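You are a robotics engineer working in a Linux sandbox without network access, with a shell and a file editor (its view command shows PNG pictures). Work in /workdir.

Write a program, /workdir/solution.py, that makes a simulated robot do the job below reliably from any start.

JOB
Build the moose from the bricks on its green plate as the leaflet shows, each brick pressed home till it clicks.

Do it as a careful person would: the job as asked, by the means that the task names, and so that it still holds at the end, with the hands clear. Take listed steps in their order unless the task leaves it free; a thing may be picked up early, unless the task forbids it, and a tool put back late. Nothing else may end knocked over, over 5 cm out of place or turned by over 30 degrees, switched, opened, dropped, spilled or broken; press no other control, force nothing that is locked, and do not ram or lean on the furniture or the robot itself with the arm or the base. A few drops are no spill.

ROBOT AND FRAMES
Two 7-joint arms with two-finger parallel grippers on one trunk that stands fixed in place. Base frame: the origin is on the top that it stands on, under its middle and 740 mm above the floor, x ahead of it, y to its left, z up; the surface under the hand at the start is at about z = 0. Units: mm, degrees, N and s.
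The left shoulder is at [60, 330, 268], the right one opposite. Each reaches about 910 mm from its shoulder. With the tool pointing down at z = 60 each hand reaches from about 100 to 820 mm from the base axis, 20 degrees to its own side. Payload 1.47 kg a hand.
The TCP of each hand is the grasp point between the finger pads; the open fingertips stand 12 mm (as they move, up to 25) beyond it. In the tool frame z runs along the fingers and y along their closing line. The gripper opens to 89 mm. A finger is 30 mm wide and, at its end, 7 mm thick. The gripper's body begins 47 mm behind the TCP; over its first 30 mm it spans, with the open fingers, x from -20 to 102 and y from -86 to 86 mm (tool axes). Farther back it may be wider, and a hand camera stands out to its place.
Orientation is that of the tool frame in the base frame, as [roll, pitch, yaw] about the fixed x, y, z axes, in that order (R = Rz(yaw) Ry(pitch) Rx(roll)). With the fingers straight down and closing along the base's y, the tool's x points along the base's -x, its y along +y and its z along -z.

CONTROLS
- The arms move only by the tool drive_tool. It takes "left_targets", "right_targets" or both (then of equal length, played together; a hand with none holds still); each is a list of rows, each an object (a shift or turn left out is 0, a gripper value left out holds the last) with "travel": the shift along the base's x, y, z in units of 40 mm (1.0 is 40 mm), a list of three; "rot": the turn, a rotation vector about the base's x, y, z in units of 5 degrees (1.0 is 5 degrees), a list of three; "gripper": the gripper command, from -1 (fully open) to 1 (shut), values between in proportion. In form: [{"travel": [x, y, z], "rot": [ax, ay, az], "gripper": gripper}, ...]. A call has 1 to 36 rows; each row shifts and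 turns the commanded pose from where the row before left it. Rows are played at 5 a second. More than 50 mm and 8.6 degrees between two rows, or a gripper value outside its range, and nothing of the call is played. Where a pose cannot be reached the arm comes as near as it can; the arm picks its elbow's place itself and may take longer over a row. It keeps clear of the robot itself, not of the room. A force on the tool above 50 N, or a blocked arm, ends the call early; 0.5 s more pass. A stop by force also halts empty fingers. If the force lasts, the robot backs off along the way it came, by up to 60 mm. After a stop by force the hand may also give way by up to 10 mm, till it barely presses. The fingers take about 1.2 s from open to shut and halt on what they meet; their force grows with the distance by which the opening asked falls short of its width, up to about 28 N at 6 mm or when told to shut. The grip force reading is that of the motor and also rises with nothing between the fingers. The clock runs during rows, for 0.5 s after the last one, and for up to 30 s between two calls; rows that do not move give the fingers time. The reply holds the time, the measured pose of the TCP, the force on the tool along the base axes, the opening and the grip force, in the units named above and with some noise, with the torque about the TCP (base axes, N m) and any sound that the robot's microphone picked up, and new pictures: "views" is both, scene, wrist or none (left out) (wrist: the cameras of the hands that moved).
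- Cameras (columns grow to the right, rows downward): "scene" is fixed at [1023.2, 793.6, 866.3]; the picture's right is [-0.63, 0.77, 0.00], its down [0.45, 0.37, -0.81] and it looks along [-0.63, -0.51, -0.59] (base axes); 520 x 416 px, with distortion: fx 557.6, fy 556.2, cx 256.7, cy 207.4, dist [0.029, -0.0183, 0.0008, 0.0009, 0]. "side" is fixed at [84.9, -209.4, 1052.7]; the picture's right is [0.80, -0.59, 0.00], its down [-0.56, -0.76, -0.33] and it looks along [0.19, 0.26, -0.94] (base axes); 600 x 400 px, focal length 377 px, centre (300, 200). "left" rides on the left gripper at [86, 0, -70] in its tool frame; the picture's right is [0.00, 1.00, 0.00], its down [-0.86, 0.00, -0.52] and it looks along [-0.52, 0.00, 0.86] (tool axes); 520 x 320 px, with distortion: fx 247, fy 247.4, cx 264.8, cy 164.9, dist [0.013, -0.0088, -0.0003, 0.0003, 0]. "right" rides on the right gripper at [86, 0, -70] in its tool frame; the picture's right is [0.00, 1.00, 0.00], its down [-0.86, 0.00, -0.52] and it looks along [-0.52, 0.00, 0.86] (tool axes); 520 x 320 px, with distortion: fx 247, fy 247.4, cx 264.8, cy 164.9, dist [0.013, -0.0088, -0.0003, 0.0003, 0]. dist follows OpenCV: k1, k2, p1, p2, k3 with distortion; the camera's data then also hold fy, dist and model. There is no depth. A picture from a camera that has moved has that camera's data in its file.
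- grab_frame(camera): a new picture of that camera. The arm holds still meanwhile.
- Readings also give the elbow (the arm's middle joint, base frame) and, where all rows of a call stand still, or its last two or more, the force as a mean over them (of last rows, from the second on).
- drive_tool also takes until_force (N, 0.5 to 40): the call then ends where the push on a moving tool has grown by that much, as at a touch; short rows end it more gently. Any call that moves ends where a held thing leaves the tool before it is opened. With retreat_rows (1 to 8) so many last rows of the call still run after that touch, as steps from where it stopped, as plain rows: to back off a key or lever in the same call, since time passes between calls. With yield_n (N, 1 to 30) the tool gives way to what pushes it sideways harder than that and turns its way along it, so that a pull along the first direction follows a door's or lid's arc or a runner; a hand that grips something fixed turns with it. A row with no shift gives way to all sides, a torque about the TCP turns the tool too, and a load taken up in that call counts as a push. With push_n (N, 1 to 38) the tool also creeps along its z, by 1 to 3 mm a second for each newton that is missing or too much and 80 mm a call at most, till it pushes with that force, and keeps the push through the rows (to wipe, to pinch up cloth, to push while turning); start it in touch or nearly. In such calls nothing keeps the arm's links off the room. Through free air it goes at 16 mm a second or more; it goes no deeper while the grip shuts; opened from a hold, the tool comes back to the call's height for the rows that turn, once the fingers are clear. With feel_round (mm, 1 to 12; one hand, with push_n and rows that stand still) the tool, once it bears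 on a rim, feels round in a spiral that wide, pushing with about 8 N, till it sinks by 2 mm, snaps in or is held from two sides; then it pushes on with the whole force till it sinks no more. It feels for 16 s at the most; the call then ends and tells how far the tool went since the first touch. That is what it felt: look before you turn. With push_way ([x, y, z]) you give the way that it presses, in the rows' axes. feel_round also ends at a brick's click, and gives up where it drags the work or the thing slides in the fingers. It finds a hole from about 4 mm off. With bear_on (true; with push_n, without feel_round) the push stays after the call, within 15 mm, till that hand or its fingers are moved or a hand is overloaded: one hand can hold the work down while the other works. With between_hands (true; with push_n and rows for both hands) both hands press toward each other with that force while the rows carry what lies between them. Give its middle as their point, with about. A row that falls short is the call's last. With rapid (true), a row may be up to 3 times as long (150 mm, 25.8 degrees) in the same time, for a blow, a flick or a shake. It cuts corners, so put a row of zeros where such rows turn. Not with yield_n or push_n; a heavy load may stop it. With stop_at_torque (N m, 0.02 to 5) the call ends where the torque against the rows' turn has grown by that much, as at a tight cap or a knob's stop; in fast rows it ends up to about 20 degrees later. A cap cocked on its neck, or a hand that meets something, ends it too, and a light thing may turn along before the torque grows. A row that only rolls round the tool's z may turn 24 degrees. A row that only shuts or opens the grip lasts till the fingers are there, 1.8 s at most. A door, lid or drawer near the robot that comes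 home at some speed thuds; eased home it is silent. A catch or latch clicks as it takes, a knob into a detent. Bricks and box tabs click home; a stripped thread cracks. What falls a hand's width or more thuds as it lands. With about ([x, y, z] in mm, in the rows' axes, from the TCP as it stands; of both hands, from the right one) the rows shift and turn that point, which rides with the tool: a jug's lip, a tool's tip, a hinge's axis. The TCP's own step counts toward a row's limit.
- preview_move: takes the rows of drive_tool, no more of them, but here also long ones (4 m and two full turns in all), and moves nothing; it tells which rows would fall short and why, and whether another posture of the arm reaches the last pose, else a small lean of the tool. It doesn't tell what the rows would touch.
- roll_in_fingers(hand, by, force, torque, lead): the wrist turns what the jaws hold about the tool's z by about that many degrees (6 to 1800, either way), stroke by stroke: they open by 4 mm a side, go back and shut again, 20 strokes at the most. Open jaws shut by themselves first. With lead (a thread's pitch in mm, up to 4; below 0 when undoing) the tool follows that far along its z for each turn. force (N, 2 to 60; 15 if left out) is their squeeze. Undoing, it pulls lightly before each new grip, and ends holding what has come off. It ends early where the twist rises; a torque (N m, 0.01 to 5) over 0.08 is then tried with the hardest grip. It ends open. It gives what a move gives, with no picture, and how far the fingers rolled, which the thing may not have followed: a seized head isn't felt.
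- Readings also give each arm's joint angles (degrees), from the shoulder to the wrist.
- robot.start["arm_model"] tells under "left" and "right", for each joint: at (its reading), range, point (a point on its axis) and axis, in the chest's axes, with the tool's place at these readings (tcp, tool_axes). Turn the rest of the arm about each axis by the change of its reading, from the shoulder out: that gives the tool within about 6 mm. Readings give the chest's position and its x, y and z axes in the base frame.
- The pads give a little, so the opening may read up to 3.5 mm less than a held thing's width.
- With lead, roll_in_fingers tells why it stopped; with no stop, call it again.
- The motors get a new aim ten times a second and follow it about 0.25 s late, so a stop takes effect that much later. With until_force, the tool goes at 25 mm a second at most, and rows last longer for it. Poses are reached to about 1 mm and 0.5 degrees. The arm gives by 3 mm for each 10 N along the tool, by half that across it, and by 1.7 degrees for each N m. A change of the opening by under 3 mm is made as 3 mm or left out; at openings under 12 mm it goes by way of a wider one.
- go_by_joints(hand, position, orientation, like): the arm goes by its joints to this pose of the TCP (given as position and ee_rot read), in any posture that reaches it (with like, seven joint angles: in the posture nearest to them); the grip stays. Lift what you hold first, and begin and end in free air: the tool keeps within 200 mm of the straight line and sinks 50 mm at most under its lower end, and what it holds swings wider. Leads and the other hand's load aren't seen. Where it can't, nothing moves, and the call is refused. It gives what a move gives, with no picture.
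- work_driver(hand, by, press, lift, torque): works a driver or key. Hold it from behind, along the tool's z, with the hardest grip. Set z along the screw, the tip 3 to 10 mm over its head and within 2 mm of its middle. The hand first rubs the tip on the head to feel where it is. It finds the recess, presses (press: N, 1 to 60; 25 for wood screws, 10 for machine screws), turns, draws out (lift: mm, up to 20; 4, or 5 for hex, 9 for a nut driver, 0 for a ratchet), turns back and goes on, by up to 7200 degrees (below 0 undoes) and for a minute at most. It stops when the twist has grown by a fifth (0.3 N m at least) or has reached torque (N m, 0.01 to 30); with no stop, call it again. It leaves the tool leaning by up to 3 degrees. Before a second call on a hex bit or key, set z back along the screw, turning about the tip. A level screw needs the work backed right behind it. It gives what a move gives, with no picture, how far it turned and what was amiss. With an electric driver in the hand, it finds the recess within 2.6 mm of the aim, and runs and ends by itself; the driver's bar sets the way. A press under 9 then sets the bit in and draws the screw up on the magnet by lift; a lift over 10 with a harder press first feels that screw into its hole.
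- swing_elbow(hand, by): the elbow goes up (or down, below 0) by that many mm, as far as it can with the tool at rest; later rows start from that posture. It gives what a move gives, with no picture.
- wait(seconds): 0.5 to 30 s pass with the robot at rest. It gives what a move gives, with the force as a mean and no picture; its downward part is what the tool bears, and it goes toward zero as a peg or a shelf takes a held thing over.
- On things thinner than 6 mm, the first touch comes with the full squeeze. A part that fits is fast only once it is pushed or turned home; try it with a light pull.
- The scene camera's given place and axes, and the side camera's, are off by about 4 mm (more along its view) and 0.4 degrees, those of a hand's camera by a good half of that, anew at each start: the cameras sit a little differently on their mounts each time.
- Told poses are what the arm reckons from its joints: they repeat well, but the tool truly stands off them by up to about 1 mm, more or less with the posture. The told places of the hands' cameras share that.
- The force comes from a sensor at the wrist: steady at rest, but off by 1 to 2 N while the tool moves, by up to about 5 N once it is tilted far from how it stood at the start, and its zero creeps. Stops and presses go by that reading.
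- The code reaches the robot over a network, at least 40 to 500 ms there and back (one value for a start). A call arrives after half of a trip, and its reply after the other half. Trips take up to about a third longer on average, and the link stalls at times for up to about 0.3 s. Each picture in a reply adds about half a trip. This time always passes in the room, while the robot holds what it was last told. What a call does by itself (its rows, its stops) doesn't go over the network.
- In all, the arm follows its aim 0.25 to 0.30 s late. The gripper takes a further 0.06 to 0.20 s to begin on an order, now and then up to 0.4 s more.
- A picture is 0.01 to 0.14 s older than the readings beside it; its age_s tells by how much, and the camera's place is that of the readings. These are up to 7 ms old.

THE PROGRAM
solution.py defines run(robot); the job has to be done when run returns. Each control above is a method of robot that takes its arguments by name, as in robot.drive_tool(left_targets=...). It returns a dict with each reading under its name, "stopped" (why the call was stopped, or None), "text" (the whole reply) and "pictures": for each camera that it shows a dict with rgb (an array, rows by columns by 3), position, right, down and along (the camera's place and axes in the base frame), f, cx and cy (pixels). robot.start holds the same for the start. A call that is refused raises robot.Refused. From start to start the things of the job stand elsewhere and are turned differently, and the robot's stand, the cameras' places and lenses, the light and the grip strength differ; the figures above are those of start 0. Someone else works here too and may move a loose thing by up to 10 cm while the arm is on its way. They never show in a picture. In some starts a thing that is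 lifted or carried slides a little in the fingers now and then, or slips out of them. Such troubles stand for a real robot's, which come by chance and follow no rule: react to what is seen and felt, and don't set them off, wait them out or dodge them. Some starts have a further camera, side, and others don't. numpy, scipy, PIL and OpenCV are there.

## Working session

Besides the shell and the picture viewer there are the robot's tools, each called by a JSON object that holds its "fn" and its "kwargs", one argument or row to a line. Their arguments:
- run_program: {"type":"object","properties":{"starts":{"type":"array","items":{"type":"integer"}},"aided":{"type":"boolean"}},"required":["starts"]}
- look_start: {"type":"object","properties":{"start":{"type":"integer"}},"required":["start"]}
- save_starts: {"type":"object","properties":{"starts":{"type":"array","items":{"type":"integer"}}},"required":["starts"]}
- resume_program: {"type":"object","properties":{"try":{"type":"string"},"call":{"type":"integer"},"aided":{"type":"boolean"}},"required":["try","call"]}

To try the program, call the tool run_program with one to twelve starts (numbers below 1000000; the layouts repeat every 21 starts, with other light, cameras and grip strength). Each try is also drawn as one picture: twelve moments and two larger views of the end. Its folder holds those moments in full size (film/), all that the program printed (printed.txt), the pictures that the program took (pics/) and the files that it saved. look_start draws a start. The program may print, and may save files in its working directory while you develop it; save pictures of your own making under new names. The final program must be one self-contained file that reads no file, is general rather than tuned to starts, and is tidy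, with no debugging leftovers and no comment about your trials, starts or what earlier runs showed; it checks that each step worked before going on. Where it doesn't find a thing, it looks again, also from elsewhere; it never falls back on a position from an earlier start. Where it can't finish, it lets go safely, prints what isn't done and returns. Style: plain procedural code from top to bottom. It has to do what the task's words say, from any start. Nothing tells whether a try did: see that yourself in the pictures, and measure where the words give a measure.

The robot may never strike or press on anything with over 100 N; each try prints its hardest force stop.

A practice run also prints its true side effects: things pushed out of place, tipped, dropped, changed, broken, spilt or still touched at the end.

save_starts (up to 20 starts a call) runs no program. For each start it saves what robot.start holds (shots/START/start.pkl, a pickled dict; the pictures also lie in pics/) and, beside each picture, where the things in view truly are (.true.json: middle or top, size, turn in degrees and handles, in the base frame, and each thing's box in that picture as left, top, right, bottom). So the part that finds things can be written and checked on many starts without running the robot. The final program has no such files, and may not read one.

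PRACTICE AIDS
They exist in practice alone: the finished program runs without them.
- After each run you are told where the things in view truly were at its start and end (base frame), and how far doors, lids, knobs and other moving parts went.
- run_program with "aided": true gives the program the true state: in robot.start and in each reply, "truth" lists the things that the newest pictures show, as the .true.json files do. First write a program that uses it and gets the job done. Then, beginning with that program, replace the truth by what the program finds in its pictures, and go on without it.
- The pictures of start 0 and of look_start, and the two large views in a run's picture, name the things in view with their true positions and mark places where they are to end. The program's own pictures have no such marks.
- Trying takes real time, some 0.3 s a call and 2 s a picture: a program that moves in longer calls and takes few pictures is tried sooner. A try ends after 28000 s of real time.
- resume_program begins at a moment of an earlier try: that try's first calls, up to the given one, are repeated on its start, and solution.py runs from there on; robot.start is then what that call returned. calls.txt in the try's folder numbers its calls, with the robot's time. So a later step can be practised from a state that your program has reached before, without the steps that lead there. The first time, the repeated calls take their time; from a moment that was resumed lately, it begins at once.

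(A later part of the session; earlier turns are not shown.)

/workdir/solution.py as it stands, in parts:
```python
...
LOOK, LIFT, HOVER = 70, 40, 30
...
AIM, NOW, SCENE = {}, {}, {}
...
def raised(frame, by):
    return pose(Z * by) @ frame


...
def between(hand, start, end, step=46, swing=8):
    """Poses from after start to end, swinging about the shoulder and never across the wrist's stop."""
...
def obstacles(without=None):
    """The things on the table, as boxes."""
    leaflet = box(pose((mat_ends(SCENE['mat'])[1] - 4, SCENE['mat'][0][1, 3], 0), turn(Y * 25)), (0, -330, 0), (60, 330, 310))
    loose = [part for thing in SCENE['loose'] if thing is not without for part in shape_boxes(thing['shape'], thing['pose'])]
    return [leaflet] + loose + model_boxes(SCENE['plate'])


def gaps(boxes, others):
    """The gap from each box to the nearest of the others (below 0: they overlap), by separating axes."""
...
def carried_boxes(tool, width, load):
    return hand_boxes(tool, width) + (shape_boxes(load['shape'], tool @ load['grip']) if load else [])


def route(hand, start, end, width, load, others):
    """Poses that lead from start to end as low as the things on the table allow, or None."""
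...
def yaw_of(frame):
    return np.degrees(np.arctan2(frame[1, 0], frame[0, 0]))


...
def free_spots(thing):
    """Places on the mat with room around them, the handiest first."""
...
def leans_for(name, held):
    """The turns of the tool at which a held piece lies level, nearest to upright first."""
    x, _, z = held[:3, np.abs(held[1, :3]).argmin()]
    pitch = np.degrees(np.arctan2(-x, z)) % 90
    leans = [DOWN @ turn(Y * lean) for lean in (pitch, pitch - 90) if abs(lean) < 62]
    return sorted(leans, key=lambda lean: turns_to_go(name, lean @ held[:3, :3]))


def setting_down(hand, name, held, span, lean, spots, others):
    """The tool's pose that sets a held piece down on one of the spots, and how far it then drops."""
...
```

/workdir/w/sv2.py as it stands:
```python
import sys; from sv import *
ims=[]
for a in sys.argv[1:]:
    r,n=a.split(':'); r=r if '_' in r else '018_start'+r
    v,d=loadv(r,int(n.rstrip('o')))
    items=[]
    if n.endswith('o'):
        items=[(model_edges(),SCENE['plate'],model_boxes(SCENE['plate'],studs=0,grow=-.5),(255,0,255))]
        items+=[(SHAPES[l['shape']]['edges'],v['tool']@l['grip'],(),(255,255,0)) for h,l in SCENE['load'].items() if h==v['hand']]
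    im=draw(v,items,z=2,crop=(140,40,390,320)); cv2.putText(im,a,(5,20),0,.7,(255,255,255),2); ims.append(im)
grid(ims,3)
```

{"fn": "run_program", "kwargs": {
  "starts": [60,63,65,67,93,96,97,98,100,101,103,104],
  "aided": true
}}

```text
start 60: the program ran to its end; ended at 1198 s after 689 calls; force stops 0; side effects: none; picture: runs/023_start60/film.png
truly, at the start (base frame, mm): green base plate middle [325.0, -49.0, 14.0], turned 110.0 degrees; grey two-by-two brick middle [213.0, 68.0, 21.0], turned 165.0 degrees; grey two-by-two brick middle [60.0, -181.0, 12.0], turned 127.0 degrees; white two-by-two brick middle [447.0, -220.0, 21.0], turned -111.0 degrees; brown two-by-two brick middle [457.0, 26.0, 21.0], turned 30.0 degrees; brown two-by-two brick middle [119.0, -62.0, 12.0], turned 172.0 degrees; white two-by-two brick middle [374.0, 168.0, 21.0], turned -175.0 degrees; brown two-by-six brick middle [80.0, 72.0, 12.0], turned 98.0 degrees; yellow two-by-two brick middle [253.0, 346.0, 21.0], turned -168.0 degrees; brown two-by-three brick middle [227.0, 204.0, 21.0], turned -72.0 degrees; brown two-by-four brick middle [183.0, -5.0, 18.0], turned -166.0 degrees; brown two-by-two sloped brick middle [461.0, 322.0, 21.0], turned -16.0 degrees; brown two-by-four brick middle [457.0, -341.0, 21.0], turned -54.0 degrees; brown two-by-two brick middle [208.0, -102.0, 21.0], turned -7.0 degrees; black two-by-three sloped brick middle [378.0, -355.0, 21.0], turned -177.0 degrees; beige two-by-six building plate middle [208.0, -417.0, 14.0], turned -19.0 degrees
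truly, at the end (base frame, mm): green base plate middle [321.0, -52.0, 14.0], turned 110.0 degrees; grey two-by-two brick middle [352.0, -92.0, 27.0], turned 110.0 degrees; grey two-by-two brick middle [330.0, -31.0, 27.0], turned -160.0 degrees; white two-by-two brick middle [269.0, -3.0, 27.0], turned -70.0 degrees; brown two-by-two brick middle [330.0, -31.0, 123.0], turned 20.0 degrees; brown two-by-two brick middle [352.0, -92.0, 46.0], turned -160.0 degrees; white two-by-two brick middle [269.0, -3.0, 46.0], turned 110.0 degrees; brown two-by-six brick middle [341.0, -62.0, 66.0], turned 110.0 degrees; yellow two-by-two brick middle [269.0, -3.0, 66.0], turned 110.0 degrees; brown two-by-three brick middle [350.0, -84.0, 85.0], turned -70.0 degrees; brown two-by-four brick middle [330.0, -31.0, 85.0], turned 110.0 degrees; brown two-by-two sloped brick middle [341.0, -61.0, 104.0], turned -70.0 degrees; brown two-by-four brick middle [325.0, -16.0, 104.0], turned 110.0 degrees; brown two-by-two brick middle [330.0, -31.0, 46.0], turned -70.0 degrees; black two-by-three sloped brick middle [317.0, 6.0, 123.0], turned 110.0 degrees; beige two-by-six building plate middle [330.0, -31.0, 136.0], turned 20.0 degrees
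END built 19 joints 19 clock 1197.5 real 3421 cpu 111 MB 267

start 63: the program ran to its end; ended at 1456 s after 817 calls; force stops 0; side effects: none; picture: runs/023_start63/film.png
truly, at the start (base frame, mm): green base plate middle [164.0, -139.0, 12.0], turned 114.0 degrees; grey two-by-two brick middle [115.0, 194.0, 12.0], turned -123.0 degrees; grey two-by-two brick middle [182.0, -285.0, 16.0], turned 92.0 degrees; white two-by-two brick middle [454.0, -123.0, 21.0], turned -107.0 degrees; brown two-by-two brick middle [392.0, 45.0, 21.0], turned -43.0 degrees; brown two-by-two brick middle [284.0, -112.0, 21.0], turned 165.0 degrees; white two-by-two brick middle [386.0, 280.0, 21.0], turned -167.0 degrees; brown two-by-six brick middle [277.0, 375.0, 21.0], turned 78.0 degrees; yellow two-by-two brick middle [292.0, 483.0, 18.0], turned 90.0 degrees; brown two-by-three brick middle [255.0, 147.0, 21.0], turned -25.0 degrees; brown two-by-four brick middle [244.0, 44.0, 21.0], turned 6.0 degrees; brown two-by-two sloped brick middle [378.0, 333.0, 21.0], turned -118.0 degrees; brown two-by-four brick middle [430.0, -225.0, 21.0], turned -75.0 degrees; brown two-by-two brick middle [93.0, 89.0, 12.0], turned -154.0 degrees; black two-by-three sloped brick middle [376.0, -303.0, 21.0], turned -34.0 degrees; beige two-by-six building plate middle [277.0, -341.0, 14.0], turned -25.0 degrees
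truly, at the end (base frame, mm): green base plate middle [366.0, -86.0, 14.0], turned 89.0 degrees; grey two-by-two brick middle [350.0, -102.0, 27.0], turned -91.0 degrees; grey two-by-two brick middle [351.0, -38.0, 27.0], turned -1.0 degrees; white two-by-two brick middle [397.0, -150.0, 27.0], turned -91.0 degrees; brown two-by-two brick middle [350.0, -102.0, 46.0], turned -91.0 degrees; brown two-by-two brick middle [351.0, -38.0, 46.0], turned 179.0 degrees; white two-by-two brick middle [397.0, -150.0, 46.0], turned 179.0 degrees; brown two-by-six brick middle [350.0, -70.0, 66.0], turned -91.0 degrees; yellow two-by-two brick middle [397.0, -150.0, 66.0], turned -91.0 degrees; brown two-by-three brick middle [351.0, -46.0, 85.0], turned -91.0 degrees; brown two-by-four brick middle [350.0, -102.0, 85.0], turned 89.0 degrees; brown two-by-two sloped brick middle [351.0, -70.0, 104.0], turned 89.0 degrees; brown two-by-four brick middle [350.0, -118.0, 104.0], turned -91.0 degrees; brown two-by-two brick middle [350.0, -102.0, 123.0], turned 89.0 degrees; black two-by-three sloped brick middle [350.0, -142.0, 123.0], turned -91.0 degrees; beige two-by-six building plate middle [350.0, -102.0, 136.0], turned -1.0 degrees
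END built 19 joints 19 clock 1455.5 real 4387 cpu 103 MB 267

start 65: the program ran to its end; ended at 1315 s after 925 calls; force stops 0; side effects: none; picture: runs/023_start65/film.png
truly, at the start (base frame, mm): green base plate middle [302.0, 25.0, 14.0], turned 93.0 degrees; grey two-by-two brick middle [78.0, 169.0, 12.0], turned 41.0 degrees; grey two-by-two brick middle [256.0, -126.0, 21.0], turned -10.0 degrees; white two-by-two brick middle [459.0, -75.0, 21.0], turned -116.0 degrees; brown two-by-two brick middle [400.0, -130.0, 21.0], turned 115.0 degrees; brown two-by-two brick middle [209.0, -236.0, 21.0], turned -130.0 degrees; white two-by-two brick middle [455.0, 324.0, 21.0], turned 4.0 degrees; brown two-by-six brick middle [328.0, 310.0, 21.0], turned 48.0 degrees; yellow two-by-two brick middle [207.0, 4.0, 21.0], turned -3.0 degrees; brown two-by-three brick middle [313.0, 425.0, 18.0], turned 72.0 degrees; brown two-by-four brick middle [160.0, -73.0, 12.0], turned -107.0 degrees; brown two-by-two sloped brick middle [403.0, 307.0, 21.0], turned 101.0 degrees; brown two-by-four brick middle [378.0, -251.0, 21.0], turned -69.0 degrees; brown two-by-two brick middle [233.0, 359.0, 21.0], turned 61.0 degrees; black two-by-three sloped brick middle [372.0, -423.0, 21.0], turned 169.0 degrees; beige two-by-six building plate middle [237.0, -350.0, 14.0], turned 102.0 degrees
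truly, at the end (base frame, mm): green base plate middle [299.0, 23.0, 14.0], turned 92.0 degrees; grey two-by-two brick middle [314.0, 39.0, 27.0], turned 2.0 degrees; grey two-by-two brick middle [316.0, -25.0, 27.0], turned 2.0 degrees; white two-by-two brick middle [265.0, 86.0, 46.0], turned -88.0 degrees; brown two-by-two brick middle [314.0, 39.0, 46.0], turned -178.0 degrees; brown two-by-two brick middle [316.0, -25.0, 46.0], turned -88.0 degrees; white two-by-two brick middle [265.0, 86.0, 27.0], turned -88.0 degrees; brown two-by-six brick middle [315.0, 7.0, 66.0], turned -88.0 degrees; yellow two-by-two brick middle [265.0, 86.0, 66.0], turned 2.0 degrees; brown two-by-three brick middle [316.0, -17.0, 85.0], turned 92.0 degrees; brown two-by-four brick middle [313.0, 55.0, 104.0], turned -88.0 degrees; brown two-by-two sloped brick middle [315.0, 7.0, 104.0], turned -88.0 degrees; brown two-by-four brick middle [314.0, 39.0, 85.0], turned -88.0 degrees; brown two-by-two brick middle [314.0, 39.0, 123.0], turned 2.0 degrees; black two-by-three sloped brick middle [313.0, 79.0, 123.0], turned 92.0 degrees; beige two-by-six building plate middle [314.0, 39.0, 136.0], turned 2.0 degrees
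END built 19 joints 19 clock 1314.6 real 3680 cpu 147 MB 267

start 67: the program ran to its end; ended at 3887 s after 1345 calls; force stops 1, the hardest at 74 N; side effects: none; picture: runs/023_start67/film.png
truly, at the start (base frame, mm): green base plate middle [318.0, 68.0, 14.0], turned 169.0 degrees; grey two-by-two brick middle [92.0, 63.0, 12.0], turned -124.0 degrees; grey two-by-two brick middle [163.0, 142.0, 12.0], turned 98.0 degrees; white two-by-two brick middle [408.0, -107.0, 21.0], turned 45.0 degrees; brown two-by-two brick middle [357.0, 213.0, 21.0], turned -90.0 degrees; brown two-by-two brick middle [145.0, -45.0, 12.0], turned -127.0 degrees; white two-by-two brick middle [435.0, 402.0, 21.0], turned 35.0 degrees; brown two-by-six brick middle [296.0, 374.0, 21.0], turned -89.0 degrees; yellow two-by-two brick middle [226.0, 347.0, 21.0], turned 35.0 degrees; brown two-by-three brick middle [226.0, 206.0, 21.0], turned 162.0 degrees; brown two-by-four brick middle [135.0, -203.0, 12.0], turned -94.0 degrees; brown two-by-two sloped brick middle [357.0, 338.0, 21.0], turned -175.0 degrees; brown two-by-four brick middle [405.0, -208.0, 21.0], turned -144.0 degrees; brown two-by-two brick middle [139.0, 200.0, 12.0], turned 39.0 degrees; black two-by-three sloped brick middle [376.0, -310.0, 21.0], turned -78.0 degrees; beige two-by-six building plate middle [300.0, -381.0, 14.0], turned 105.0 degrees
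truly, at the end (base frame, mm): green base plate middle [338.0, 65.0, 14.0], turned -157.0 degrees; grey two-by-two brick middle [317.0, 74.0, 27.0], turned -67.0 degrees; grey two-by-two brick middle [376.0, 99.0, 28.0], turned 113.0 degrees; white two-by-two brick middle [292.0, 11.0, 27.0], turned 113.0 degrees; brown two-by-two brick middle [376.0, 98.0, 47.0], turned -67.0 degrees; brown two-by-two brick middle [317.0, 73.0, 47.0], turned -67.0 degrees; white two-by-two brick middle [292.0, 11.0, 46.0], turned 23.0 degrees; brown two-by-six brick middle [346.0, 86.0, 66.0], turned -157.0 degrees; yellow two-by-two brick middle [292.0, 11.0, 66.0], turned 23.0 degrees; brown two-by-three brick middle [368.0, 95.0, 86.0], turned -157.0 degrees; brown two-by-four brick middle [317.0, 73.0, 85.0], turned 23.0 degrees; brown two-by-two sloped brick middle [346.0, 85.0, 105.0], turned 23.0 degrees; brown two-by-four brick middle [302.0, 66.0, 104.0], turned -157.0 degrees; brown two-by-two brick middle [317.0, 72.0, 123.0], turned 23.0 degrees; black two-by-three sloped brick middle [280.0, 57.0, 123.0], turned -157.0 degrees; beige two-by-six building plate middle [345.0, -146.0, 14.0], turned -150.0 degrees
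Not done: the brown 2x3 piece is not on the model.
Not done: the brown slope piece is not on the model.
Not done: the beige flat piece is not on the model.
Not done: the beige slope piece is not on the model.
Not done: the beige slope piece is not on the model.
Not done: the beige round piece is not on the model.
Not done: the beige round piece is not on the model.
END built 12 joints 12 clock 3887.0 real 9576 cpu 1293 MB 298

start 93: the program ran to its end; ended at 1223 s after 756 calls; force stops 0; side effects: none; picture: runs/023_start93/film.png
truly, at the start (base frame, mm): green base plate middle [348.0, -73.0, 14.0], turned 91.0 degrees; grey two-by-two brick middle [217.0, -161.0, 21.0], turned 74.0 degrees; grey two-by-two brick middle [32.0, -221.0, 12.0], turned 118.0 degrees; white two-by-two brick middle [435.0, -205.0, 21.0], turned -23.0 degrees; brown two-by-two brick middle [435.0, 81.0, 21.0], turned 51.0 degrees; brown two-by-two brick middle [213.0, -401.0, 21.0], turned -59.0 degrees; white two-by-two brick middle [460.0, 162.0, 21.0], turned 23.0 degrees; brown two-by-six brick middle [272.0, 376.0, 18.0], turned -30.0 degrees; yellow two-by-two brick middle [135.0, -75.0, 12.0], turned 70.0 degrees; brown two-by-three brick middle [253.0, 8.0, 21.0], turned -106.0 degrees; brown two-by-four brick middle [125.0, -201.0, 12.0], turned -57.0 degrees; brown two-by-two sloped brick middle [451.0, 336.0, 21.0], turned 178.0 degrees; brown two-by-four brick middle [371.0, -472.0, 21.0], turned 84.0 degrees; brown two-by-two brick middle [294.0, 73.0, 21.0], turned 176.0 degrees; black two-by-three sloped brick middle [379.0, -315.0, 21.0], turned 120.0 degrees; beige two-by-six building plate middle [344.0, -390.0, 14.0], turned 2.0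 degrees
truly, at the end (base frame, mm): green base plate middle [342.0, -70.0, 14.0], turned 93.0 degrees; grey two-by-two brick middle [358.0, -53.0, 27.0], turned 93.0 degrees; grey two-by-two brick middle [361.0, -117.0, 27.0], turned 3.0 degrees; white two-by-two brick middle [307.0, -8.0, 27.0], turned 3.0 degrees; brown two-by-two brick middle [361.0, -117.0, 46.0], turned 3.0 degrees; brown two-by-two brick middle [357.0, -53.0, 123.0], turned 3.0 degrees; white two-by-two brick middle [307.0, -8.0, 46.0], turned 3.0 degrees; brown two-by-six brick middle [359.0, -85.0, 66.0], turned -87.0 degrees; yellow two-by-two brick middle [307.0, -8.0, 66.0], turned 92.0 degrees; brown two-by-three brick middle [360.0, -109.0, 85.0], turned -87.0 degrees; brown two-by-four brick middle [357.0, -37.0, 104.0], turned -87.0 degrees; brown two-by-two sloped brick middle [359.0, -85.0, 104.0], turned -87.0 degrees; brown two-by-four brick middle [357.0, -53.0, 85.0], turned -87.0 degrees; brown two-by-two brick middle [358.0, -53.0, 46.0], turned -177.0 degrees; black two-by-three sloped brick middle [356.0, -13.0, 123.0], turned 93.0 degrees; beige two-by-six building plate middle [357.0, -53.0, 136.0], turned 3.0 degrees
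END built 19 joints 19 clock 1222.5 real 3248 cpu 110 MB 267

start 96: the program ran to its end; ended at 1029 s after 732 calls; force stops 0; side effects: none; picture: runs/023_start96/film.png
truly, at the start (base frame, mm): green base plate middle [348.0, -23.0, 14.0], turned 91.0 degrees; grey two-by-two brick middle [124.0, 197.0, 12.0], turned 73.0 degrees; grey two-by-two brick middle [186.0, -273.0, 17.0], turned -142.0 degrees; white two-by-two brick middle [460.0, -222.0, 21.0], turned -63.0 degrees; brown two-by-two brick middle [389.0, 165.0, 21.0], turned 128.0 degrees; brown two-by-two brick middle [244.0, -35.0, 21.0], turned 34.0 degrees; white two-by-two brick middle [410.0, 320.0, 21.0], turned -179.0 degrees; brown two-by-six brick middle [275.0, 356.0, 21.0], turned 170.0 degrees; yellow two-by-two brick middle [255.0, 24.0, 21.0], turned 99.0 degrees; brown two-by-three brick middle [215.0, 129.0, 21.0], turned -141.0 degrees; brown two-by-four brick middle [215.0, -103.0, 21.0], turned 4.0 degrees; brown two-by-two sloped brick middle [426.0, 418.0, 19.0], turned -148.0 degrees; brown two-by-four brick middle [358.0, -251.0, 21.0], turned 93.0 degrees; brown two-by-two brick middle [189.0, 394.0, 17.0], turned -18.0 degrees; black two-by-three sloped brick middle [407.0, -336.0, 21.0], turned -89.0 degrees; beige two-by-six building plate middle [275.0, -281.0, 14.0], turned -70.0 degrees
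truly, at the end (base frame, mm): green base plate middle [340.0, -19.0, 14.0], turned 92.0 degrees; grey two-by-two brick middle [358.0, -66.0, 27.0], turned 92.0 degrees; grey two-by-two brick middle [356.0, -2.0, 27.0], turned 92.0 degrees; white two-by-two brick middle [306.0, 44.0, 46.0], turned 2.0 degrees; brown two-by-two brick middle [358.0, -66.0, 46.0], turned 92.0 degrees; brown two-by-two brick middle [356.0, -2.0, 46.0], turned 92.0 degrees; white two-by-two brick middle [306.0, 44.0, 27.0], turned 92.0 degrees; brown two-by-six brick middle [357.0, -34.0, 66.0], turned 92.0 degrees; yellow two-by-two brick middle [306.0, 44.0, 66.0], turned 92.0 degrees; brown two-by-three brick middle [357.0, -58.0, 85.0], turned -88.0 degrees; brown two-by-four brick middle [355.0, 14.0, 104.0], turned 92.0 degrees; brown two-by-two sloped brick middle [357.0, -34.0, 104.0], turned -88.0 degrees; brown two-by-four brick middle [356.0, -2.0, 85.0], turned 92.0 degrees; brown two-by-two brick middle [356.0, -2.0, 123.0], turned 2.0 degrees; black two-by-three sloped brick middle [354.0, 38.0, 123.0], turned 92.0 degrees; beige two-by-six building plate middle [356.0, -2.0, 136.0], turned 2.0 degrees
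END built 19 joints 19 clock 1028.6 real 2924 cpu 121 MB 267

start 97: the program ran to its end; ended at 893 s after 622 calls; force stops 0; side effects: none; picture: runs/023_start97/film.png
truly, at the start (base frame, mm): green base plate middle [348.0, -73.0, 14.0], turned 91.0 degrees; grey two-by-two brick middle [106.0, 53.0, 12.0], turned -55.0 degrees; grey two-by-two brick middle [254.0, -345.0, 21.0], turned -18.0 degrees; white two-by-two brick middle [375.0, -225.0, 21.0], turned 6.0 degrees; brown two-by-two brick middle [406.0, 56.0, 21.0], turned 108.0 degrees; brown two-by-two brick middle [280.0, -417.0, 21.0], turned 159.0 degrees; white two-by-two brick middle [448.0, 175.0, 21.0], turned 98.0 degrees; brown two-by-six brick middle [26.0, 209.0, 12.0], turned 6.0 degrees; yellow two-by-two brick middle [217.0, -136.0, 21.0], turned 90.0 degrees; brown two-by-three brick middle [349.0, 317.0, 21.0], turned -52.0 degrees; brown two-by-four brick middle [76.0, -152.0, 12.0], turned 24.0 degrees; brown two-by-two sloped brick middle [417.0, 324.0, 21.0], turned 57.0 degrees; brown two-by-four brick middle [456.0, -334.0, 21.0], turned 177.0 degrees; brown two-by-two brick middle [157.0, 144.0, 12.0], turned 163.0 degrees; black two-by-three sloped brick middle [423.0, -412.0, 21.0], turned 103.0 degrees; beige two-by-six building plate middle [193.0, -73.0, 13.0], turned 156.0 degrees
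truly, at the end (base frame, mm): green base plate middle [348.0, -76.0, 14.0], turned 91.0 degrees; grey two-by-two brick middle [364.0, -60.0, 27.0], turned -89.0 degrees; grey two-by-two brick middle [365.0, -124.0, 27.0], turned 1.0 degrees; white two-by-two brick middle [315.0, -13.0, 46.0], turned 1.0 degrees; brown two-by-two brick middle [364.0, -60.0, 123.0], turned 91.0 degrees; brown two-by-two brick middle [365.0, -124.0, 46.0], turned -179.0 degrees; white two-by-two brick middle [315.0, -13.0, 27.0], turned 91.0 degrees; brown two-by-six brick middle [364.0, -92.0, 66.0], turned 91.0 degrees; yellow two-by-two brick middle [315.0, -13.0, 66.0], turned 91.0 degrees; brown two-by-three brick middle [365.0, -116.0, 85.0], turned -89.0 degrees; brown two-by-four brick middle [364.0, -60.0, 85.0], turned 91.0 degrees; brown two-by-two sloped brick middle [364.0, -92.0, 104.0], turned -89.0 degrees; brown two-by-four brick middle [364.0, -44.0, 104.0], turned -89.0 degrees; brown two-by-two brick middle [364.0, -60.0, 46.0], turned 91.0 degrees; black two-by-three sloped brick middle [363.0, -20.0, 123.0], turned 91.0 degrees; beige two-by-six building plate middle [364.0, -60.0, 136.0], turned -179.0 degrees
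END built 19 joints 19 clock 892.9 real 2552 cpu 89 MB 266

start 98: the program ran to its end; ended at 1039 s after 717 calls; force stops 0; side effects: none; picture: runs/023_start98/film.png
truly, at the start (base frame, mm): green base plate middle [348.0, 27.0, 14.0], turned 91.0 degrees; grey two-by-two brick middle [229.0, 160.0, 21.0], turned 156.0 degrees; grey two-by-two brick middle [245.0, 0.0, 21.0], turned 131.0 degrees; white two-by-two brick middle [386.0, -142.0, 21.0], turned -36.0 degrees; brown two-by-two brick middle [451.0, -16.0, 21.0], turned -19.0 degrees; brown two-by-two brick middle [77.0, -42.0, 12.0], turned 38.0 degrees; white two-by-two brick middle [375.0, 293.0, 21.0], turned 43.0 degrees; brown two-by-six brick middle [287.0, 473.0, 19.0], turned 128.0 degrees; yellow two-by-two brick middle [148.0, 204.0, 12.0], turned 88.0 degrees; brown two-by-three brick middle [102.0, 47.0, 12.0], turned -61.0 degrees; brown two-by-four brick middle [188.0, -227.0, 19.0], turned 21.0 degrees; brown two-by-two sloped brick middle [437.0, 455.0, 21.0], turned -90.0 degrees; brown two-by-four brick middle [368.0, -376.0, 21.0], turned 97.0 degrees; brown two-by-two brick middle [193.0, 424.0, 19.0], turned -139.0 degrees; black two-by-three sloped brick middle [432.0, -318.0, 21.0], turned -3.0 degrees; beige two-by-six building plate middle [235.0, -314.0, 14.0], turned 94.0 degrees
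truly, at the end (base frame, mm): green base plate middle [343.0, 23.0, 14.0], turned 95.0 degrees; grey two-by-two brick middle [358.0, 40.0, 27.0], turned -175.0 degrees; grey two-by-two brick middle [363.0, -24.0, 27.0], turned 95.0 degrees; white two-by-two brick middle [306.0, 84.0, 27.0], turned 5.0 degrees; brown two-by-two brick middle [363.0, -24.0, 46.0], turned 5.0 degrees; brown two-by-two brick middle [357.0, 40.0, 123.0], turned -175.0 degrees; white two-by-two brick middle [306.0, 84.0, 46.0], turned 5.0 degrees; brown two-by-six brick middle [360.0, 8.0, 66.0], turned 95.0 degrees; yellow two-by-two brick middle [306.0, 84.0, 66.0], turned 5.0 degrees; brown two-by-three brick middle [362.0, -16.0, 85.0], turned 95.0 degrees; brown two-by-four brick middle [356.0, 56.0, 104.0], turned 95.0 degrees; brown two-by-two sloped brick middle [360.0, 8.0, 104.0], turned -85.0 degrees; brown two-by-four brick middle [358.0, 40.0, 85.0], turned -85.0 degrees; brown two-by-two brick middle [358.0, 40.0, 46.0], turned -175.0 degrees; black two-by-three sloped brick middle [354.0, 80.0, 123.0], turned 95.0 degrees; beige two-by-six building plate middle [357.0, 40.0, 136.0], turned -175.0 degrees
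END built 19 joints 19 clock 1039.2 real 2853 cpu 120 MB 267

start 100: the program ran to its end; ended at 949 s after 685 calls; force stops 0; side effects: none; picture: runs/023_start100/film.png
truly, at the start (base frame, mm): green base plate middle [298.0, -223.0, 14.0], turned 91.0 degrees; grey two-by-two brick middle [181.0, -151.0, 21.0], turned -28.0 degrees; grey two-by-two brick middle [71.0, -115.0, 12.0], turned -126.0 degrees; white two-by-two brick middle [301.0, -407.0, 21.0], turned 68.0 degrees; brown two-by-two brick middle [362.0, -80.0, 21.0], turned -139.0 degrees; brown two-by-two brick middle [93.0, -246.0, 12.0], turned -121.0 degrees; white two-by-two brick middle [368.0, 61.0, 21.0], turned 2.0 degrees; brown two-by-six brick middle [7.0, 148.0, 12.0], turned 38.0 degrees; yellow two-by-two brick middle [129.0, 103.0, 16.0], turned -109.0 degrees; brown two-by-three brick middle [199.0, -86.0, 21.0], turned 123.0 degrees; brown two-by-four brick middle [178.0, -596.0, 21.0], turned 31.0 degrees; brown two-by-two sloped brick middle [346.0, 162.0, 21.0], turned 127.0 degrees; brown two-by-four brick middle [394.0, -553.0, 21.0], turned -178.0 degrees; brown two-by-two brick middle [192.0, -234.0, 21.0], turned -170.0 degrees; black two-by-three sloped brick middle [406.0, -497.0, 21.0], turned -32.0 degrees; beige two-by-six building plate middle [22.0, -453.0, 5.0], turned -65.0 degrees
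truly, at the end (base frame, mm): green base plate middle [295.0, -225.0, 14.0], turned 91.0 degrees; grey two-by-two brick middle [312.0, -273.0, 27.0], turned -89.0 degrees; grey two-by-two brick middle [311.0, -209.0, 27.0], turned -179.0 degrees; white two-by-two brick middle [262.0, -162.0, 27.0], turned 91.0 degrees; brown two-by-two brick middle [312.0, -273.0, 46.0], turned -179.0 degrees; brown two-by-two brick middle [311.0, -209.0, 123.0], turned 91.0 degrees; white two-by-two brick middle [262.0, -162.0, 46.0], turned 1.0 degrees; brown two-by-six brick middle [311.0, -241.0, 66.0], turned 91.0 degrees; yellow two-by-two brick middle [262.0, -162.0, 66.0], turned -179.0 degrees; brown two-by-three brick middle [312.0, -265.0, 85.0], turned 91.0 degrees; brown two-by-four brick middle [311.0, -209.0, 85.0], turned 91.0 degrees; brown two-by-two sloped brick middle [311.0, -241.0, 104.0], turned -89.0 degrees; brown two-by-four brick middle [310.0, -193.0, 104.0], turned -89.0 degrees; brown two-by-two brick middle [311.0, -209.0, 46.0], turned -179.0 degrees; black two-by-three sloped brick middle [310.0, -169.0, 123.0], turned 91.0 degrees; beige two-by-six building plate middle [311.0, -209.0, 136.0], turned 1.0 degrees
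END built 19 joints 19 clock 949.3 real 2764 cpu 109 MB 267

start 101: the program ran to its end; ended at 1175 s after 682 calls; force stops 0; side effects: none; picture: runs/023_start101/film.png
truly, at the start (base frame, mm): green base plate middle [348.0, 127.0, 14.0], turned 91.0 degrees; grey two-by-two brick middle [208.0, 68.0, 21.0], turned -103.0 degrees; grey two-by-two brick middle [240.0, -256.0, 21.0], turned 144.0 degrees; white two-by-two brick middle [446.0, 53.0, 21.0], turned -175.0 degrees; brown two-by-two brick middle [422.0, 264.0, 21.0], turned -27.0 degrees; brown two-by-two brick middle [186.0, -115.0, 17.0], turned 37.0 degrees; white two-by-two brick middle [431.0, 363.0, 21.0], turned -73.0 degrees; brown two-by-six brick middle [85.0, 450.0, 12.0], turned 163.0 degrees; yellow two-by-two brick middle [344.0, 299.0, 21.0], turned 43.0 degrees; brown two-by-three brick middle [100.0, 196.0, 12.0], turned 172.0 degrees; brown two-by-four brick middle [77.0, 95.0, 12.0], turned 62.0 degrees; brown two-by-two sloped brick middle [382.0, 371.0, 21.0], turned -84.0 degrees; brown two-by-four brick middle [456.0, -176.0, 21.0], turned -152.0 degrees; brown two-by-two brick middle [186.0, 387.0, 17.0], turned -119.0 degrees; black two-by-three sloped brick middle [376.0, -177.0, 21.0], turned 107.0 degrees; beige two-by-six building plate middle [271.0, -79.0, 14.0], turned -175.0 degrees
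truly, at the end (base frame, mm): green base plate middle [349.0, 130.0, 14.0], turned 92.0 degrees; grey two-by-two brick middle [365.0, 146.0, 27.0], turned -88.0 degrees; grey two-by-two brick middle [367.0, 83.0, 27.0], turned -178.0 degrees; white two-by-two brick middle [315.0, 193.0, 27.0], turned -178.0 degrees; brown two-by-two brick middle [365.0, 147.0, 46.0], turned 2.0 degrees; brown two-by-two brick middle [367.0, 83.0, 46.0], turned 2.0 degrees; white two-by-two brick middle [315.0, 193.0, 46.0], turned -88.0 degrees; brown two-by-six brick middle [366.0, 115.0, 66.0], turned 92.0 degrees; yellow two-by-two brick middle [315.0, 193.0, 66.0], turned 2.0 degrees; brown two-by-three brick middle [366.0, 91.0, 85.0], turned -88.0 degrees; brown two-by-four brick middle [364.0, 163.0, 104.0], turned 92.0 degrees; brown two-by-two sloped brick middle [366.0, 115.0, 104.0], turned -88.0 degrees; brown two-by-four brick middle [365.0, 147.0, 85.0], turned -88.0 degrees; brown two-by-two brick middle [365.0, 147.0, 123.0], turned -178.0 degrees; black two-by-three sloped brick middle [364.0, 187.0, 123.0], turned 92.0 degrees; beige two-by-six building plate middle [365.0, 147.0, 136.0], turned -178.0 degrees
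END built 19 joints 19 clock 1174.3 real 3340 cpu 104 MB 267

start 103: the program ran to its end; ended at 918 s after 617 calls; force stops 0; side effects: none; picture: runs/023_start103/film.png
truly, at the start (base frame, mm): green base plate middle [321.0, -92.0, 14.0], turned -135.0 degrees; grey two-by-two brick middle [273.0, 45.0, 21.0], turned -21.0 degrees; grey two-by-two brick middle [157.0, -189.0, 12.0], turned -5.0 degrees; white two-by-two brick middle [444.0, 20.0, 21.0], turned 113.0 degrees; brown two-by-two brick middle [390.0, 79.0, 21.0], turned 21.0 degrees; brown two-by-two brick middle [213.0, -226.0, 21.0], turned 155.0 degrees; white two-by-two brick middle [377.0, 211.0, 21.0], turned -169.0 degrees; brown two-by-six brick middle [326.0, 314.0, 21.0], turned 145.0 degrees; yellow two-by-two brick middle [223.0, 109.0, 21.0], turned -97.0 degrees; brown two-by-three brick middle [66.0, 131.0, 12.0], turned 163.0 degrees; brown two-by-four brick middle [109.0, -44.0, 12.0], turned -63.0 degrees; brown two-by-two sloped brick middle [439.0, 254.0, 21.0], turned 35.0 degrees; brown two-by-four brick middle [385.0, -469.0, 21.0], turned -106.0 degrees; brown two-by-two brick middle [108.0, 32.0, 12.0], turned -78.0 degrees; black two-by-three sloped brick middle [406.0, -323.0, 21.0], turned 144.0 degrees; beige two-by-six building plate middle [302.0, -336.0, 14.0], turned -98.0 degrees
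truly, at the end (base frame, mm): green base plate middle [316.0, -83.0, 14.0], turned -135.0 degrees; grey two-by-two brick middle [339.0, -38.0, 27.0], turned -45.0 degrees; grey two-by-two brick middle [294.0, -83.0, 27.0], turned -45.0 degrees; white two-by-two brick middle [294.0, -151.0, 27.0], turned 135.0 degrees; brown two-by-two brick middle [294.0, -83.0, 123.0], turned 45.0 degrees; brown two-by-two brick middle [339.0, -38.0, 46.0], turned 135.0 degrees; white two-by-two brick middle [294.0, -151.0, 46.0], turned 135.0 degrees; brown two-by-six brick middle [316.0, -61.0, 66.0], turned 45.0 degrees; yellow two-by-two brick middle [294.0, -151.0, 66.0], turned -135.0 degrees; brown two-by-three brick middle [334.0, -44.0, 85.0], turned 45.0 degrees; brown two-by-four brick middle [294.0, -83.0, 85.0], turned 45.0 degrees; brown two-by-two sloped brick middle [316.0, -61.0, 104.0], turned 45.0 degrees; brown two-by-four brick middle [283.0, -95.0, 104.0], turned 45.0 degrees; brown two-by-two brick middle [294.0, -83.0, 46.0], turned -45.0 degrees; black two-by-three sloped brick middle [266.0, -112.0, 123.0], turned -135.0 degrees; beige two-by-six building plate middle [294.0, -83.0, 136.0], turned -45.0 degrees
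END built 19 joints 19 clock 917.9 real 2597 cpu 90 MB 267

start 104: the program ran to its end; ended at 1116 s after 698 calls; force stops 0; side effects: none; picture: runs/023_start104/film.png
truly, at the start (base frame, mm): green base plate middle [299.0, 37.0, 14.0], turned -176.0 degrees; grey two-by-two brick middle [269.0, 131.0, 21.0], turned -176.0 degrees; grey two-by-two brick middle [273.0, -388.0, 21.0], turned -110.0 degrees; white two-by-two brick middle [395.0, -125.0, 21.0], turned -27.0 degrees; brown two-by-two brick middle [418.0, 169.0, 21.0], turned -130.0 degrees; brown two-by-two brick middle [291.0, -55.0, 21.0], turned -99.0 degrees; white two-by-two brick middle [455.0, 303.0, 21.0], turned 103.0 degrees; brown two-by-six brick middle [234.0, 422.0, 21.0], turned 90.0 degrees; yellow two-by-two brick middle [194.0, 212.0, 19.0], turned -122.0 degrees; brown two-by-three brick middle [355.0, 267.0, 21.0], turned 36.0 degrees; brown two-by-four brick middle [237.0, -88.0, 21.0], turned 81.0 degrees; brown two-by-two sloped brick middle [418.0, 447.0, 17.0], turned -1.0 degrees; brown two-by-four brick middle [358.0, -397.0, 21.0], turned 50.0 degrees; brown two-by-two brick middle [340.0, 452.0, 17.0], turned -40.0 degrees; black two-by-three sloped brick middle [448.0, -337.0, 21.0], turned 50.0 degrees; beige two-by-six building plate middle [98.0, -87.0, 5.0], turned 70.0 degrees
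truly, at the end (base frame, mm): green base plate middle [298.0, 38.0, 14.0], turned -176.0 degrees; grey two-by-two brick middle [281.0, 53.0, 27.0], turned -176.0 degrees; grey two-by-two brick middle [345.0, 57.0, 27.0], turned 4.0 degrees; white two-by-two brick middle [237.0, 1.0, 46.0], turned 5.0 degrees; brown two-by-two brick middle [345.0, 57.0, 46.0], turned -176.0 degrees; brown two-by-two brick middle [281.0, 53.0, 46.0], turned -86.0 degrees; white two-by-two brick middle [237.0, 1.0, 27.0], turned 4.0 degrees; brown two-by-six brick middle [313.0, 55.0, 66.0], turned 4.0 degrees; yellow two-by-two brick middle [237.0, 1.0, 66.0], turned -175.0 degrees; brown two-by-three brick middle [337.0, 57.0, 85.0], turned 4.0 degrees; brown two-by-four brick middle [265.0, 51.0, 104.0], turned -176.0 degrees; brown two-by-two sloped brick middle [313.0, 55.0, 104.0], turned 4.0 degrees; brown two-by-four brick middle [281.0, 52.0, 85.0], turned 4.0 degrees; brown two-by-two brick middle [281.0, 52.0, 123.0], turned 4.0 degrees; black two-by-three sloped brick middle [241.0, 49.0, 123.0], turned -176.0 degrees; beige two-by-six building plate middle [281.0, 52.0, 136.0], turned 94.0 degrees
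END built 19 joints 19 clock 1115.5 real 3321 cpu 105 MB 266
```

```bash
cd /workdir/w && mkdir -p bak23 && cp vis.py mot.py main.py hook.py bak23/; cd ../runs; grep -n "^14 \|^15 " 023_start67/log.txt | head -3; awk '/^13 black/{p=1} p' 023_start67/log.txt | grep -v -E "^  (seen|bearing)" | cut -c1-190 | head -75
```

```text
102:14 beige flat [ 300. -380. 9.] right -0.4 t 736.1 2496
13 black long slope [ 376. -309. 9.] right 0.4 t 700.4 2393
  load [-0.8 -0.1 0.2 0. 0. -0. ] 0.04
  model [-0.2 1. 0.2 -0.1 0.1 -0.1] 0.32 0.09 v69 err [-0.9, 0.7, 0.5] 0.2
  push 3.2/6 2.4/12 0.5/10 0.1/17 CLICK at [0.1 0.2] drift [0. 0.] [-1.7 -1.9]
14 beige flat [ 300. -380. 9.] right -0.4 t 736.1 2496
  load [ 0.2 0. -0.4 0. -0. 0.1] 0.38
  model [ 0.7 -0.2 0. 0.1 -0. 0.3] 0.13 -0.06 v71 err [-1.2, 0.5, 0.3] 0.5
  push 3.8/7 3.5/12 3.5/14 at [-0.4 -0.4] drift [-0.4 -0.1] [-1.5 -2.4]
  load [-0.1 -0.2 0.2 -0. 0.1 0.1] 0.37
  model [-0.8 -0.3 -0.1 0.1 0. 0.2] 0.16 -0.05 v72 err [-1.0, 0.1, 0.2] 0.6
  push 3.8/6 3.8/11 3.8/16 at [-0. -0.1] drift [0.1 0.2] [ 0. -1.]
  load [-0.1 -0. 0.4 0. 0.1 0.1] 0.37
  model [ 0.1 -0. 0. 0.1 0. 0.4] 0.18 -0.03 v73 err [-0.9, 1.1, 0.3] 0.1
  push 3.7/9 3.7/16 3.7/16 at [-0.3 -0.2] drift [ 0. -0.3] [-0.2 -1.1]
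  load [-0.4 0.2 0.3 0. 0.2 0.1] 0.38
  model [ 0.1 -0.9 -0. 0.1 0. 0.6] 0.19 -0.03 v74 err [-0.8, 0.2, 0.3] 0.6
  push 4.1/11 4.1/16 4.1/16 4.0/20 at [-0.8 0.3] drift [ 0. -0.1] [-0.1 -3.4]
  load [-0.2 -0.1 0.8 0. 0.2 0.1] 0.38
  model [ 0. -1.4 -0. 0.1 0. -0.1] 0.17 -0.04 v75 err [-0.8, -0.1, 0.3] 0.6
  push 4.0/8 4.0/16 4.0/18 4.0/19 at [0.9 0.6] drift [0.8 0.2] [ 0.8 -0.3]
  load [-0.5 0.2 0.6 0. 0.2 0.1] 0.37
  model [ 1.1 0.4 -0. 0.1 0.1 0.5] 0.16 -0.04 v76 err [-0.7, 0.3, 0.3] 0.1
  push 4.2/10 4.1/14 4.1/21 at [0.3 0.8] drift [0.2 0.1] [-1.6 -2.1]
  load [-0.1 0.1 0.4 0. 0.2 0. ] 0.39
  model [ 1.3 -0.1 0.2 0.1 0. 0.5] 0.19 -0.04 v77 err [-1.4, 0.2, 0.5] 0.5
  push 4.3/11 4.3/16 4.2/23 at [-0.1 -0.8] drift [ 0.1 -0.3] [-1.8 -3.9]
  load [ 0. -0.1 0.8 0. 0.3 0. ] 0.38
  model [-0.6 -0.3 0.3 0.1 0. 0.5] 0.17 -0.04 v78 err [-1.0, 0.9, -0.4] 0.1
   ['heard: pop, pop, pop', 'stops so far: 1, the hardest at 74 N', 'stopped in row 7 (right hand): the force on the tool passed its limit at 74 N (the readings are from after the stop); the
  stopped right stopped in row 7 (right hand): the force on the tool passed its limit at 74 N (the reading [ -6.5 -48.3 95.4 1.7 0.5 8. ]
  model [-1.6 -2.4 -0.1 0. -0. -4.8] -0.25 -0.23 v79
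  sought [-22.4 -19.9 -0. 0. -0. 7.2] -0.16 v79
  model [-0.3 0.4 0.4 0.1 -0. 0.1] -0.23 -0.23 v82
  sought [-32.7 54.4 -0.1 -0.2 0.2 178.3] -0.17 v82
  model [-2.1 1.8 -0. -0. -0. -0.8] -0.18 -0.16 v83
  model [-0.1 -0.2 0.8 0.1 -0. 1.2] -0.22 -0.23 v86
  sought [-32.6 57.5 0.7 -0. -0.2 172.1] -0.17 v86
  model [ 0.3 0. -0.1 0. 0. -1.7] -0.22 -0.18 v87
  sought [-13.2 24.7 0. 0. -0. -8.6] -0.15 v87
  model [-0.1 -0.4 0.1 0.1 0.1 0.2] -0.24 -0.21 v90
  sought [20.8 -2.5 -0.1 0.6 -0.1 29.7] 0.23 v90 err [-0.1, 0.4, 0.2] -0.2
  model [ 0.5 -1.6 0.3 0.4 0.1 0.3] 0.23 -0.01 v91 err [0.4, -1.1, 0.6] 0.1
  push 1.1/2 0.3/9 0.2/15 0.2/22 0.0/28 0.0/37 at [0.9 0.9] drift [-1.6 1.4] [-4.9 3.5]
  model [-2. 0.8 0.5 0.2 -0.3 -0.3] 0.30 0.07 v92 err [-1.7, -0.4, 0.8] -0.1
   ['heard: pop', 'stops so far: 1, the hardest at 74 N']
  push 0.8/1 0.5/9 0.4/14 POP at [-0. -0.9] drift [0. 0.] [-2.5 -0.2]
  model [ 0.8 1. 0.1 0. -0.4 0.1] 0.33 0.05 v93 err [-0.9, 0.6, 0.4] -0.1
   ['heard: pop', 'stops so far: 1, the hardest at 74 N']
  push 7.3/13 POP at [ 1.3 -0.7] drift [ 1.2 -0.6] [-1.5 1.9]
  STRUCK 10 7.299999999999956
  model [-1.7 -0.6 0.7 0.4 -0.1 0. ] 0.24 0.04 v94 err [-0.7, -0.0, 1.0] -0.0
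  stopped left stopped in row 8 (left hand): the force on the tool changed by as much as was asked; the c [ 0.3 -0. 0.5 0.1 0.2 -0.3]
  STRUCK 8 None
  model [ 0. 0.9 -0.3 0.6 0. 0.1] 0.19 0.03 v97 err [-0.6, 0.8, -0.0] 0.0
  model [ 0.1 -0.3 1.2 0.6 0. 0. ] 0.18 -0.02 v125 err [-0.5, 0.5, 1.5] 0.1
  loose 5 [] missing [8, 14]
  model [-0.6 0.2 -0.8 0.6 0.1 0.1] 0.16 0.01 v128 err [-1.0, 0.7, -0.5] 0.1
  stray [('2x3', [281, 66, 32], 79, -0.01, 0), ('2x3', [280, 65, 27], 80, -0.03, -2)]
  model [ 0.4 0. 1.2 0.7 0. -0.1] 0.18 -0.02 v156 err [-0.6, 0.7, 1.5] 0.0
  loose 6 [] missing [8]
  model [-0.5 -0.1 -0.6 0.6 0.1 0.1] 0.16 0.01 v159 err [-1.1, 0.7, -0.3] 0.1
  stray [('2x3', [366, 96, 86], 10, -0.0, -1), ('2x3', [280, 65, 26], 80, -0.05, -2)]
  model [ 0.4 0. 1. 0.7 0. -0.2] 0.18 -0.03 v187 err [-0.6, 0.7, 1.3] -0.0
  loose 6 [] missing [8]
  model [-0.5 0.1 -1. 0.5 0.1 0.2] 0.16 0.01 v190 err [-1.1, 0.8, -0.7] 0.1
  stray [('2x3', [270, 82, 29], 101, -0.04, -2), ('2x3', [366, 96, 84], 8, -0.01, -2)]
  model [ 0.5 -0. 1.1 0.7 0. -0.1] 0.19 -0.02 v218 err [-0.6, 0.8, 1.4] -0.0
  loose 6 [] missing [8]
  model [-0.3 0.1 -0.9 0.5 0.2 0.2] 0.13 -0.02 v221 err [-0.8, 0.9, -0.6] 0.2
  stray [('2x3', [273, 84, 29], 101, 0.03, 2), ('2x3', [366, 97, 86], 9, -0.01, -2)]
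  model [ 0.2 -0.3 1.2 0.7 -0. -0.2] 0.17 -0.03 v249 err [-0.6, 0.6, 1.5] -0.0
  loose 6 [] missing [8]
  model [-0.3 0.1 -0.8 0.6 0.2 0.2] 0.16 0.01 v252 err [-0.9, 0.7, -0.5] 0.1
  stray [('2x3', [273, 84, 29], 102, 0.04, 2), ('2x3', [280, 65, 26], 79, 0.01, 0)]
  model [ 0.3 -0.2 1. 0.7 0. -0.2] 0.18 -0.02 v280 err [-0.6, 0.5, 1.3] -0.0
```

```bash
cd /workdir/w && ls ../runs/023_start67/cp | grep -E "14|12" | head -8; cat > t46.py <<'E'
from sv import *
import solution as S, glob
S.note=print
f=sorted(glob.glob('/workdir/runs/023_start67/cp/*step14*'))[1]; cp=pickle.load(open(f,'rb')); SCENE.update(cp['SCENE']); AIM.update(cp['AIM']); hand='right'
load=SCENE['load'][hand]; AIM[hand]=raised(AIM[hand],30); load['pose']=AIM[hand]@load['grip']
print('plate',SCENE['plate'][:3,3],yaw_of(SCENE['plate']),'aim',AIM[hand][:3,3],yaw_of(AIM[hand]),len(SCENE['built']))
lean=leans_for(load['shape'],load['grip'])[0]
end,_=setting_down(hand,load['shape'],load['grip'],load['span'],lean,free_spots(load),obstacles())
fr=route(hand,AIM[hand],raised(end,HOVER),31,load,obstacles())
for x in fr: print(np.round(x[:3,3]),round(yaw_of(x)))
P=[AIM[hand]]
for x in fr: P+=between(hand,P[-1],x)
for x in P: print(np.round(x[:3,3]),round(yaw_of(x)),np.round(gaps(carried_boxes(x,31,load),obstacles()).min(),1))
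E
python3 t46.py; grep -E " (7[89][0-9]|8[0-3][0-9])\.[0-9] s" ../runs/023_start67/calls.txt | tail -22 | tr '\n' ';'
```

```text
00624.9_step12.pkl
00653.5_step12.pkl
00684.2_press12.pkl
00736.1_step14.pkl
00762.3_press14.pkl
00830.9_step14.pkl
01147.7_step12.pkl
01301.6_step12.pkl
plate [319.02404489  67.93522967   9.        ] 173.0664687911551 aim [304.8515   85.13325 190.425  ] 82.5645999934849 14
[312. 109. 181.] 79
[331. 183. 181.] 70
[336. 208.  76.] 66
[345. 259.  76.] 60
[345. 259.  65.] 60
[305.  85. 190.] 83 30.0
[312. 109. 181.] 79 20.8
[322. 146. 181.] 75 20.8
[331. 183. 181.] 70 30.0
[333. 192. 146.] 69 30.0
[334. 200. 111.] 68 30.0
[336. 208.  76.] 66 30.0
[341. 233.  76.] 63 30.0
[345. 259.  76.] 60 30.0
[345. 259.  65.] 60 30.0
470 806.6 s drive_tool;471 808.1 s drive_tool;472 809.4 s drive_tool;473 811.5 s drive_tool;474 813.1 s drive_tool;475 814.4 s drive_tool;476 815.8 s drive_tool;477 817.3 s drive_tool;478 818.5 s drive_tool;479 820.5 s drive_tool;480 821.7 s drive_tool;481 822.8 s drive_tool;482 823.9 s drive_tool;483 825.5 s drive_tool;484 826.8 s drive_tool;485 828.1 s drive_tool;486 829.8 s drive_tool;487 830.9 s drive_tool;488 833.5 s drive_tool;489 833.9 s preview_move;490 836.0 s drive_tool;491 836.5 s preview_move;
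```

```bash
cd /workdir/w && python3 sv2.py 023_start67:72o 023_start67:78 023_start67:79 023_start67:80
```

```text
(no output)
```

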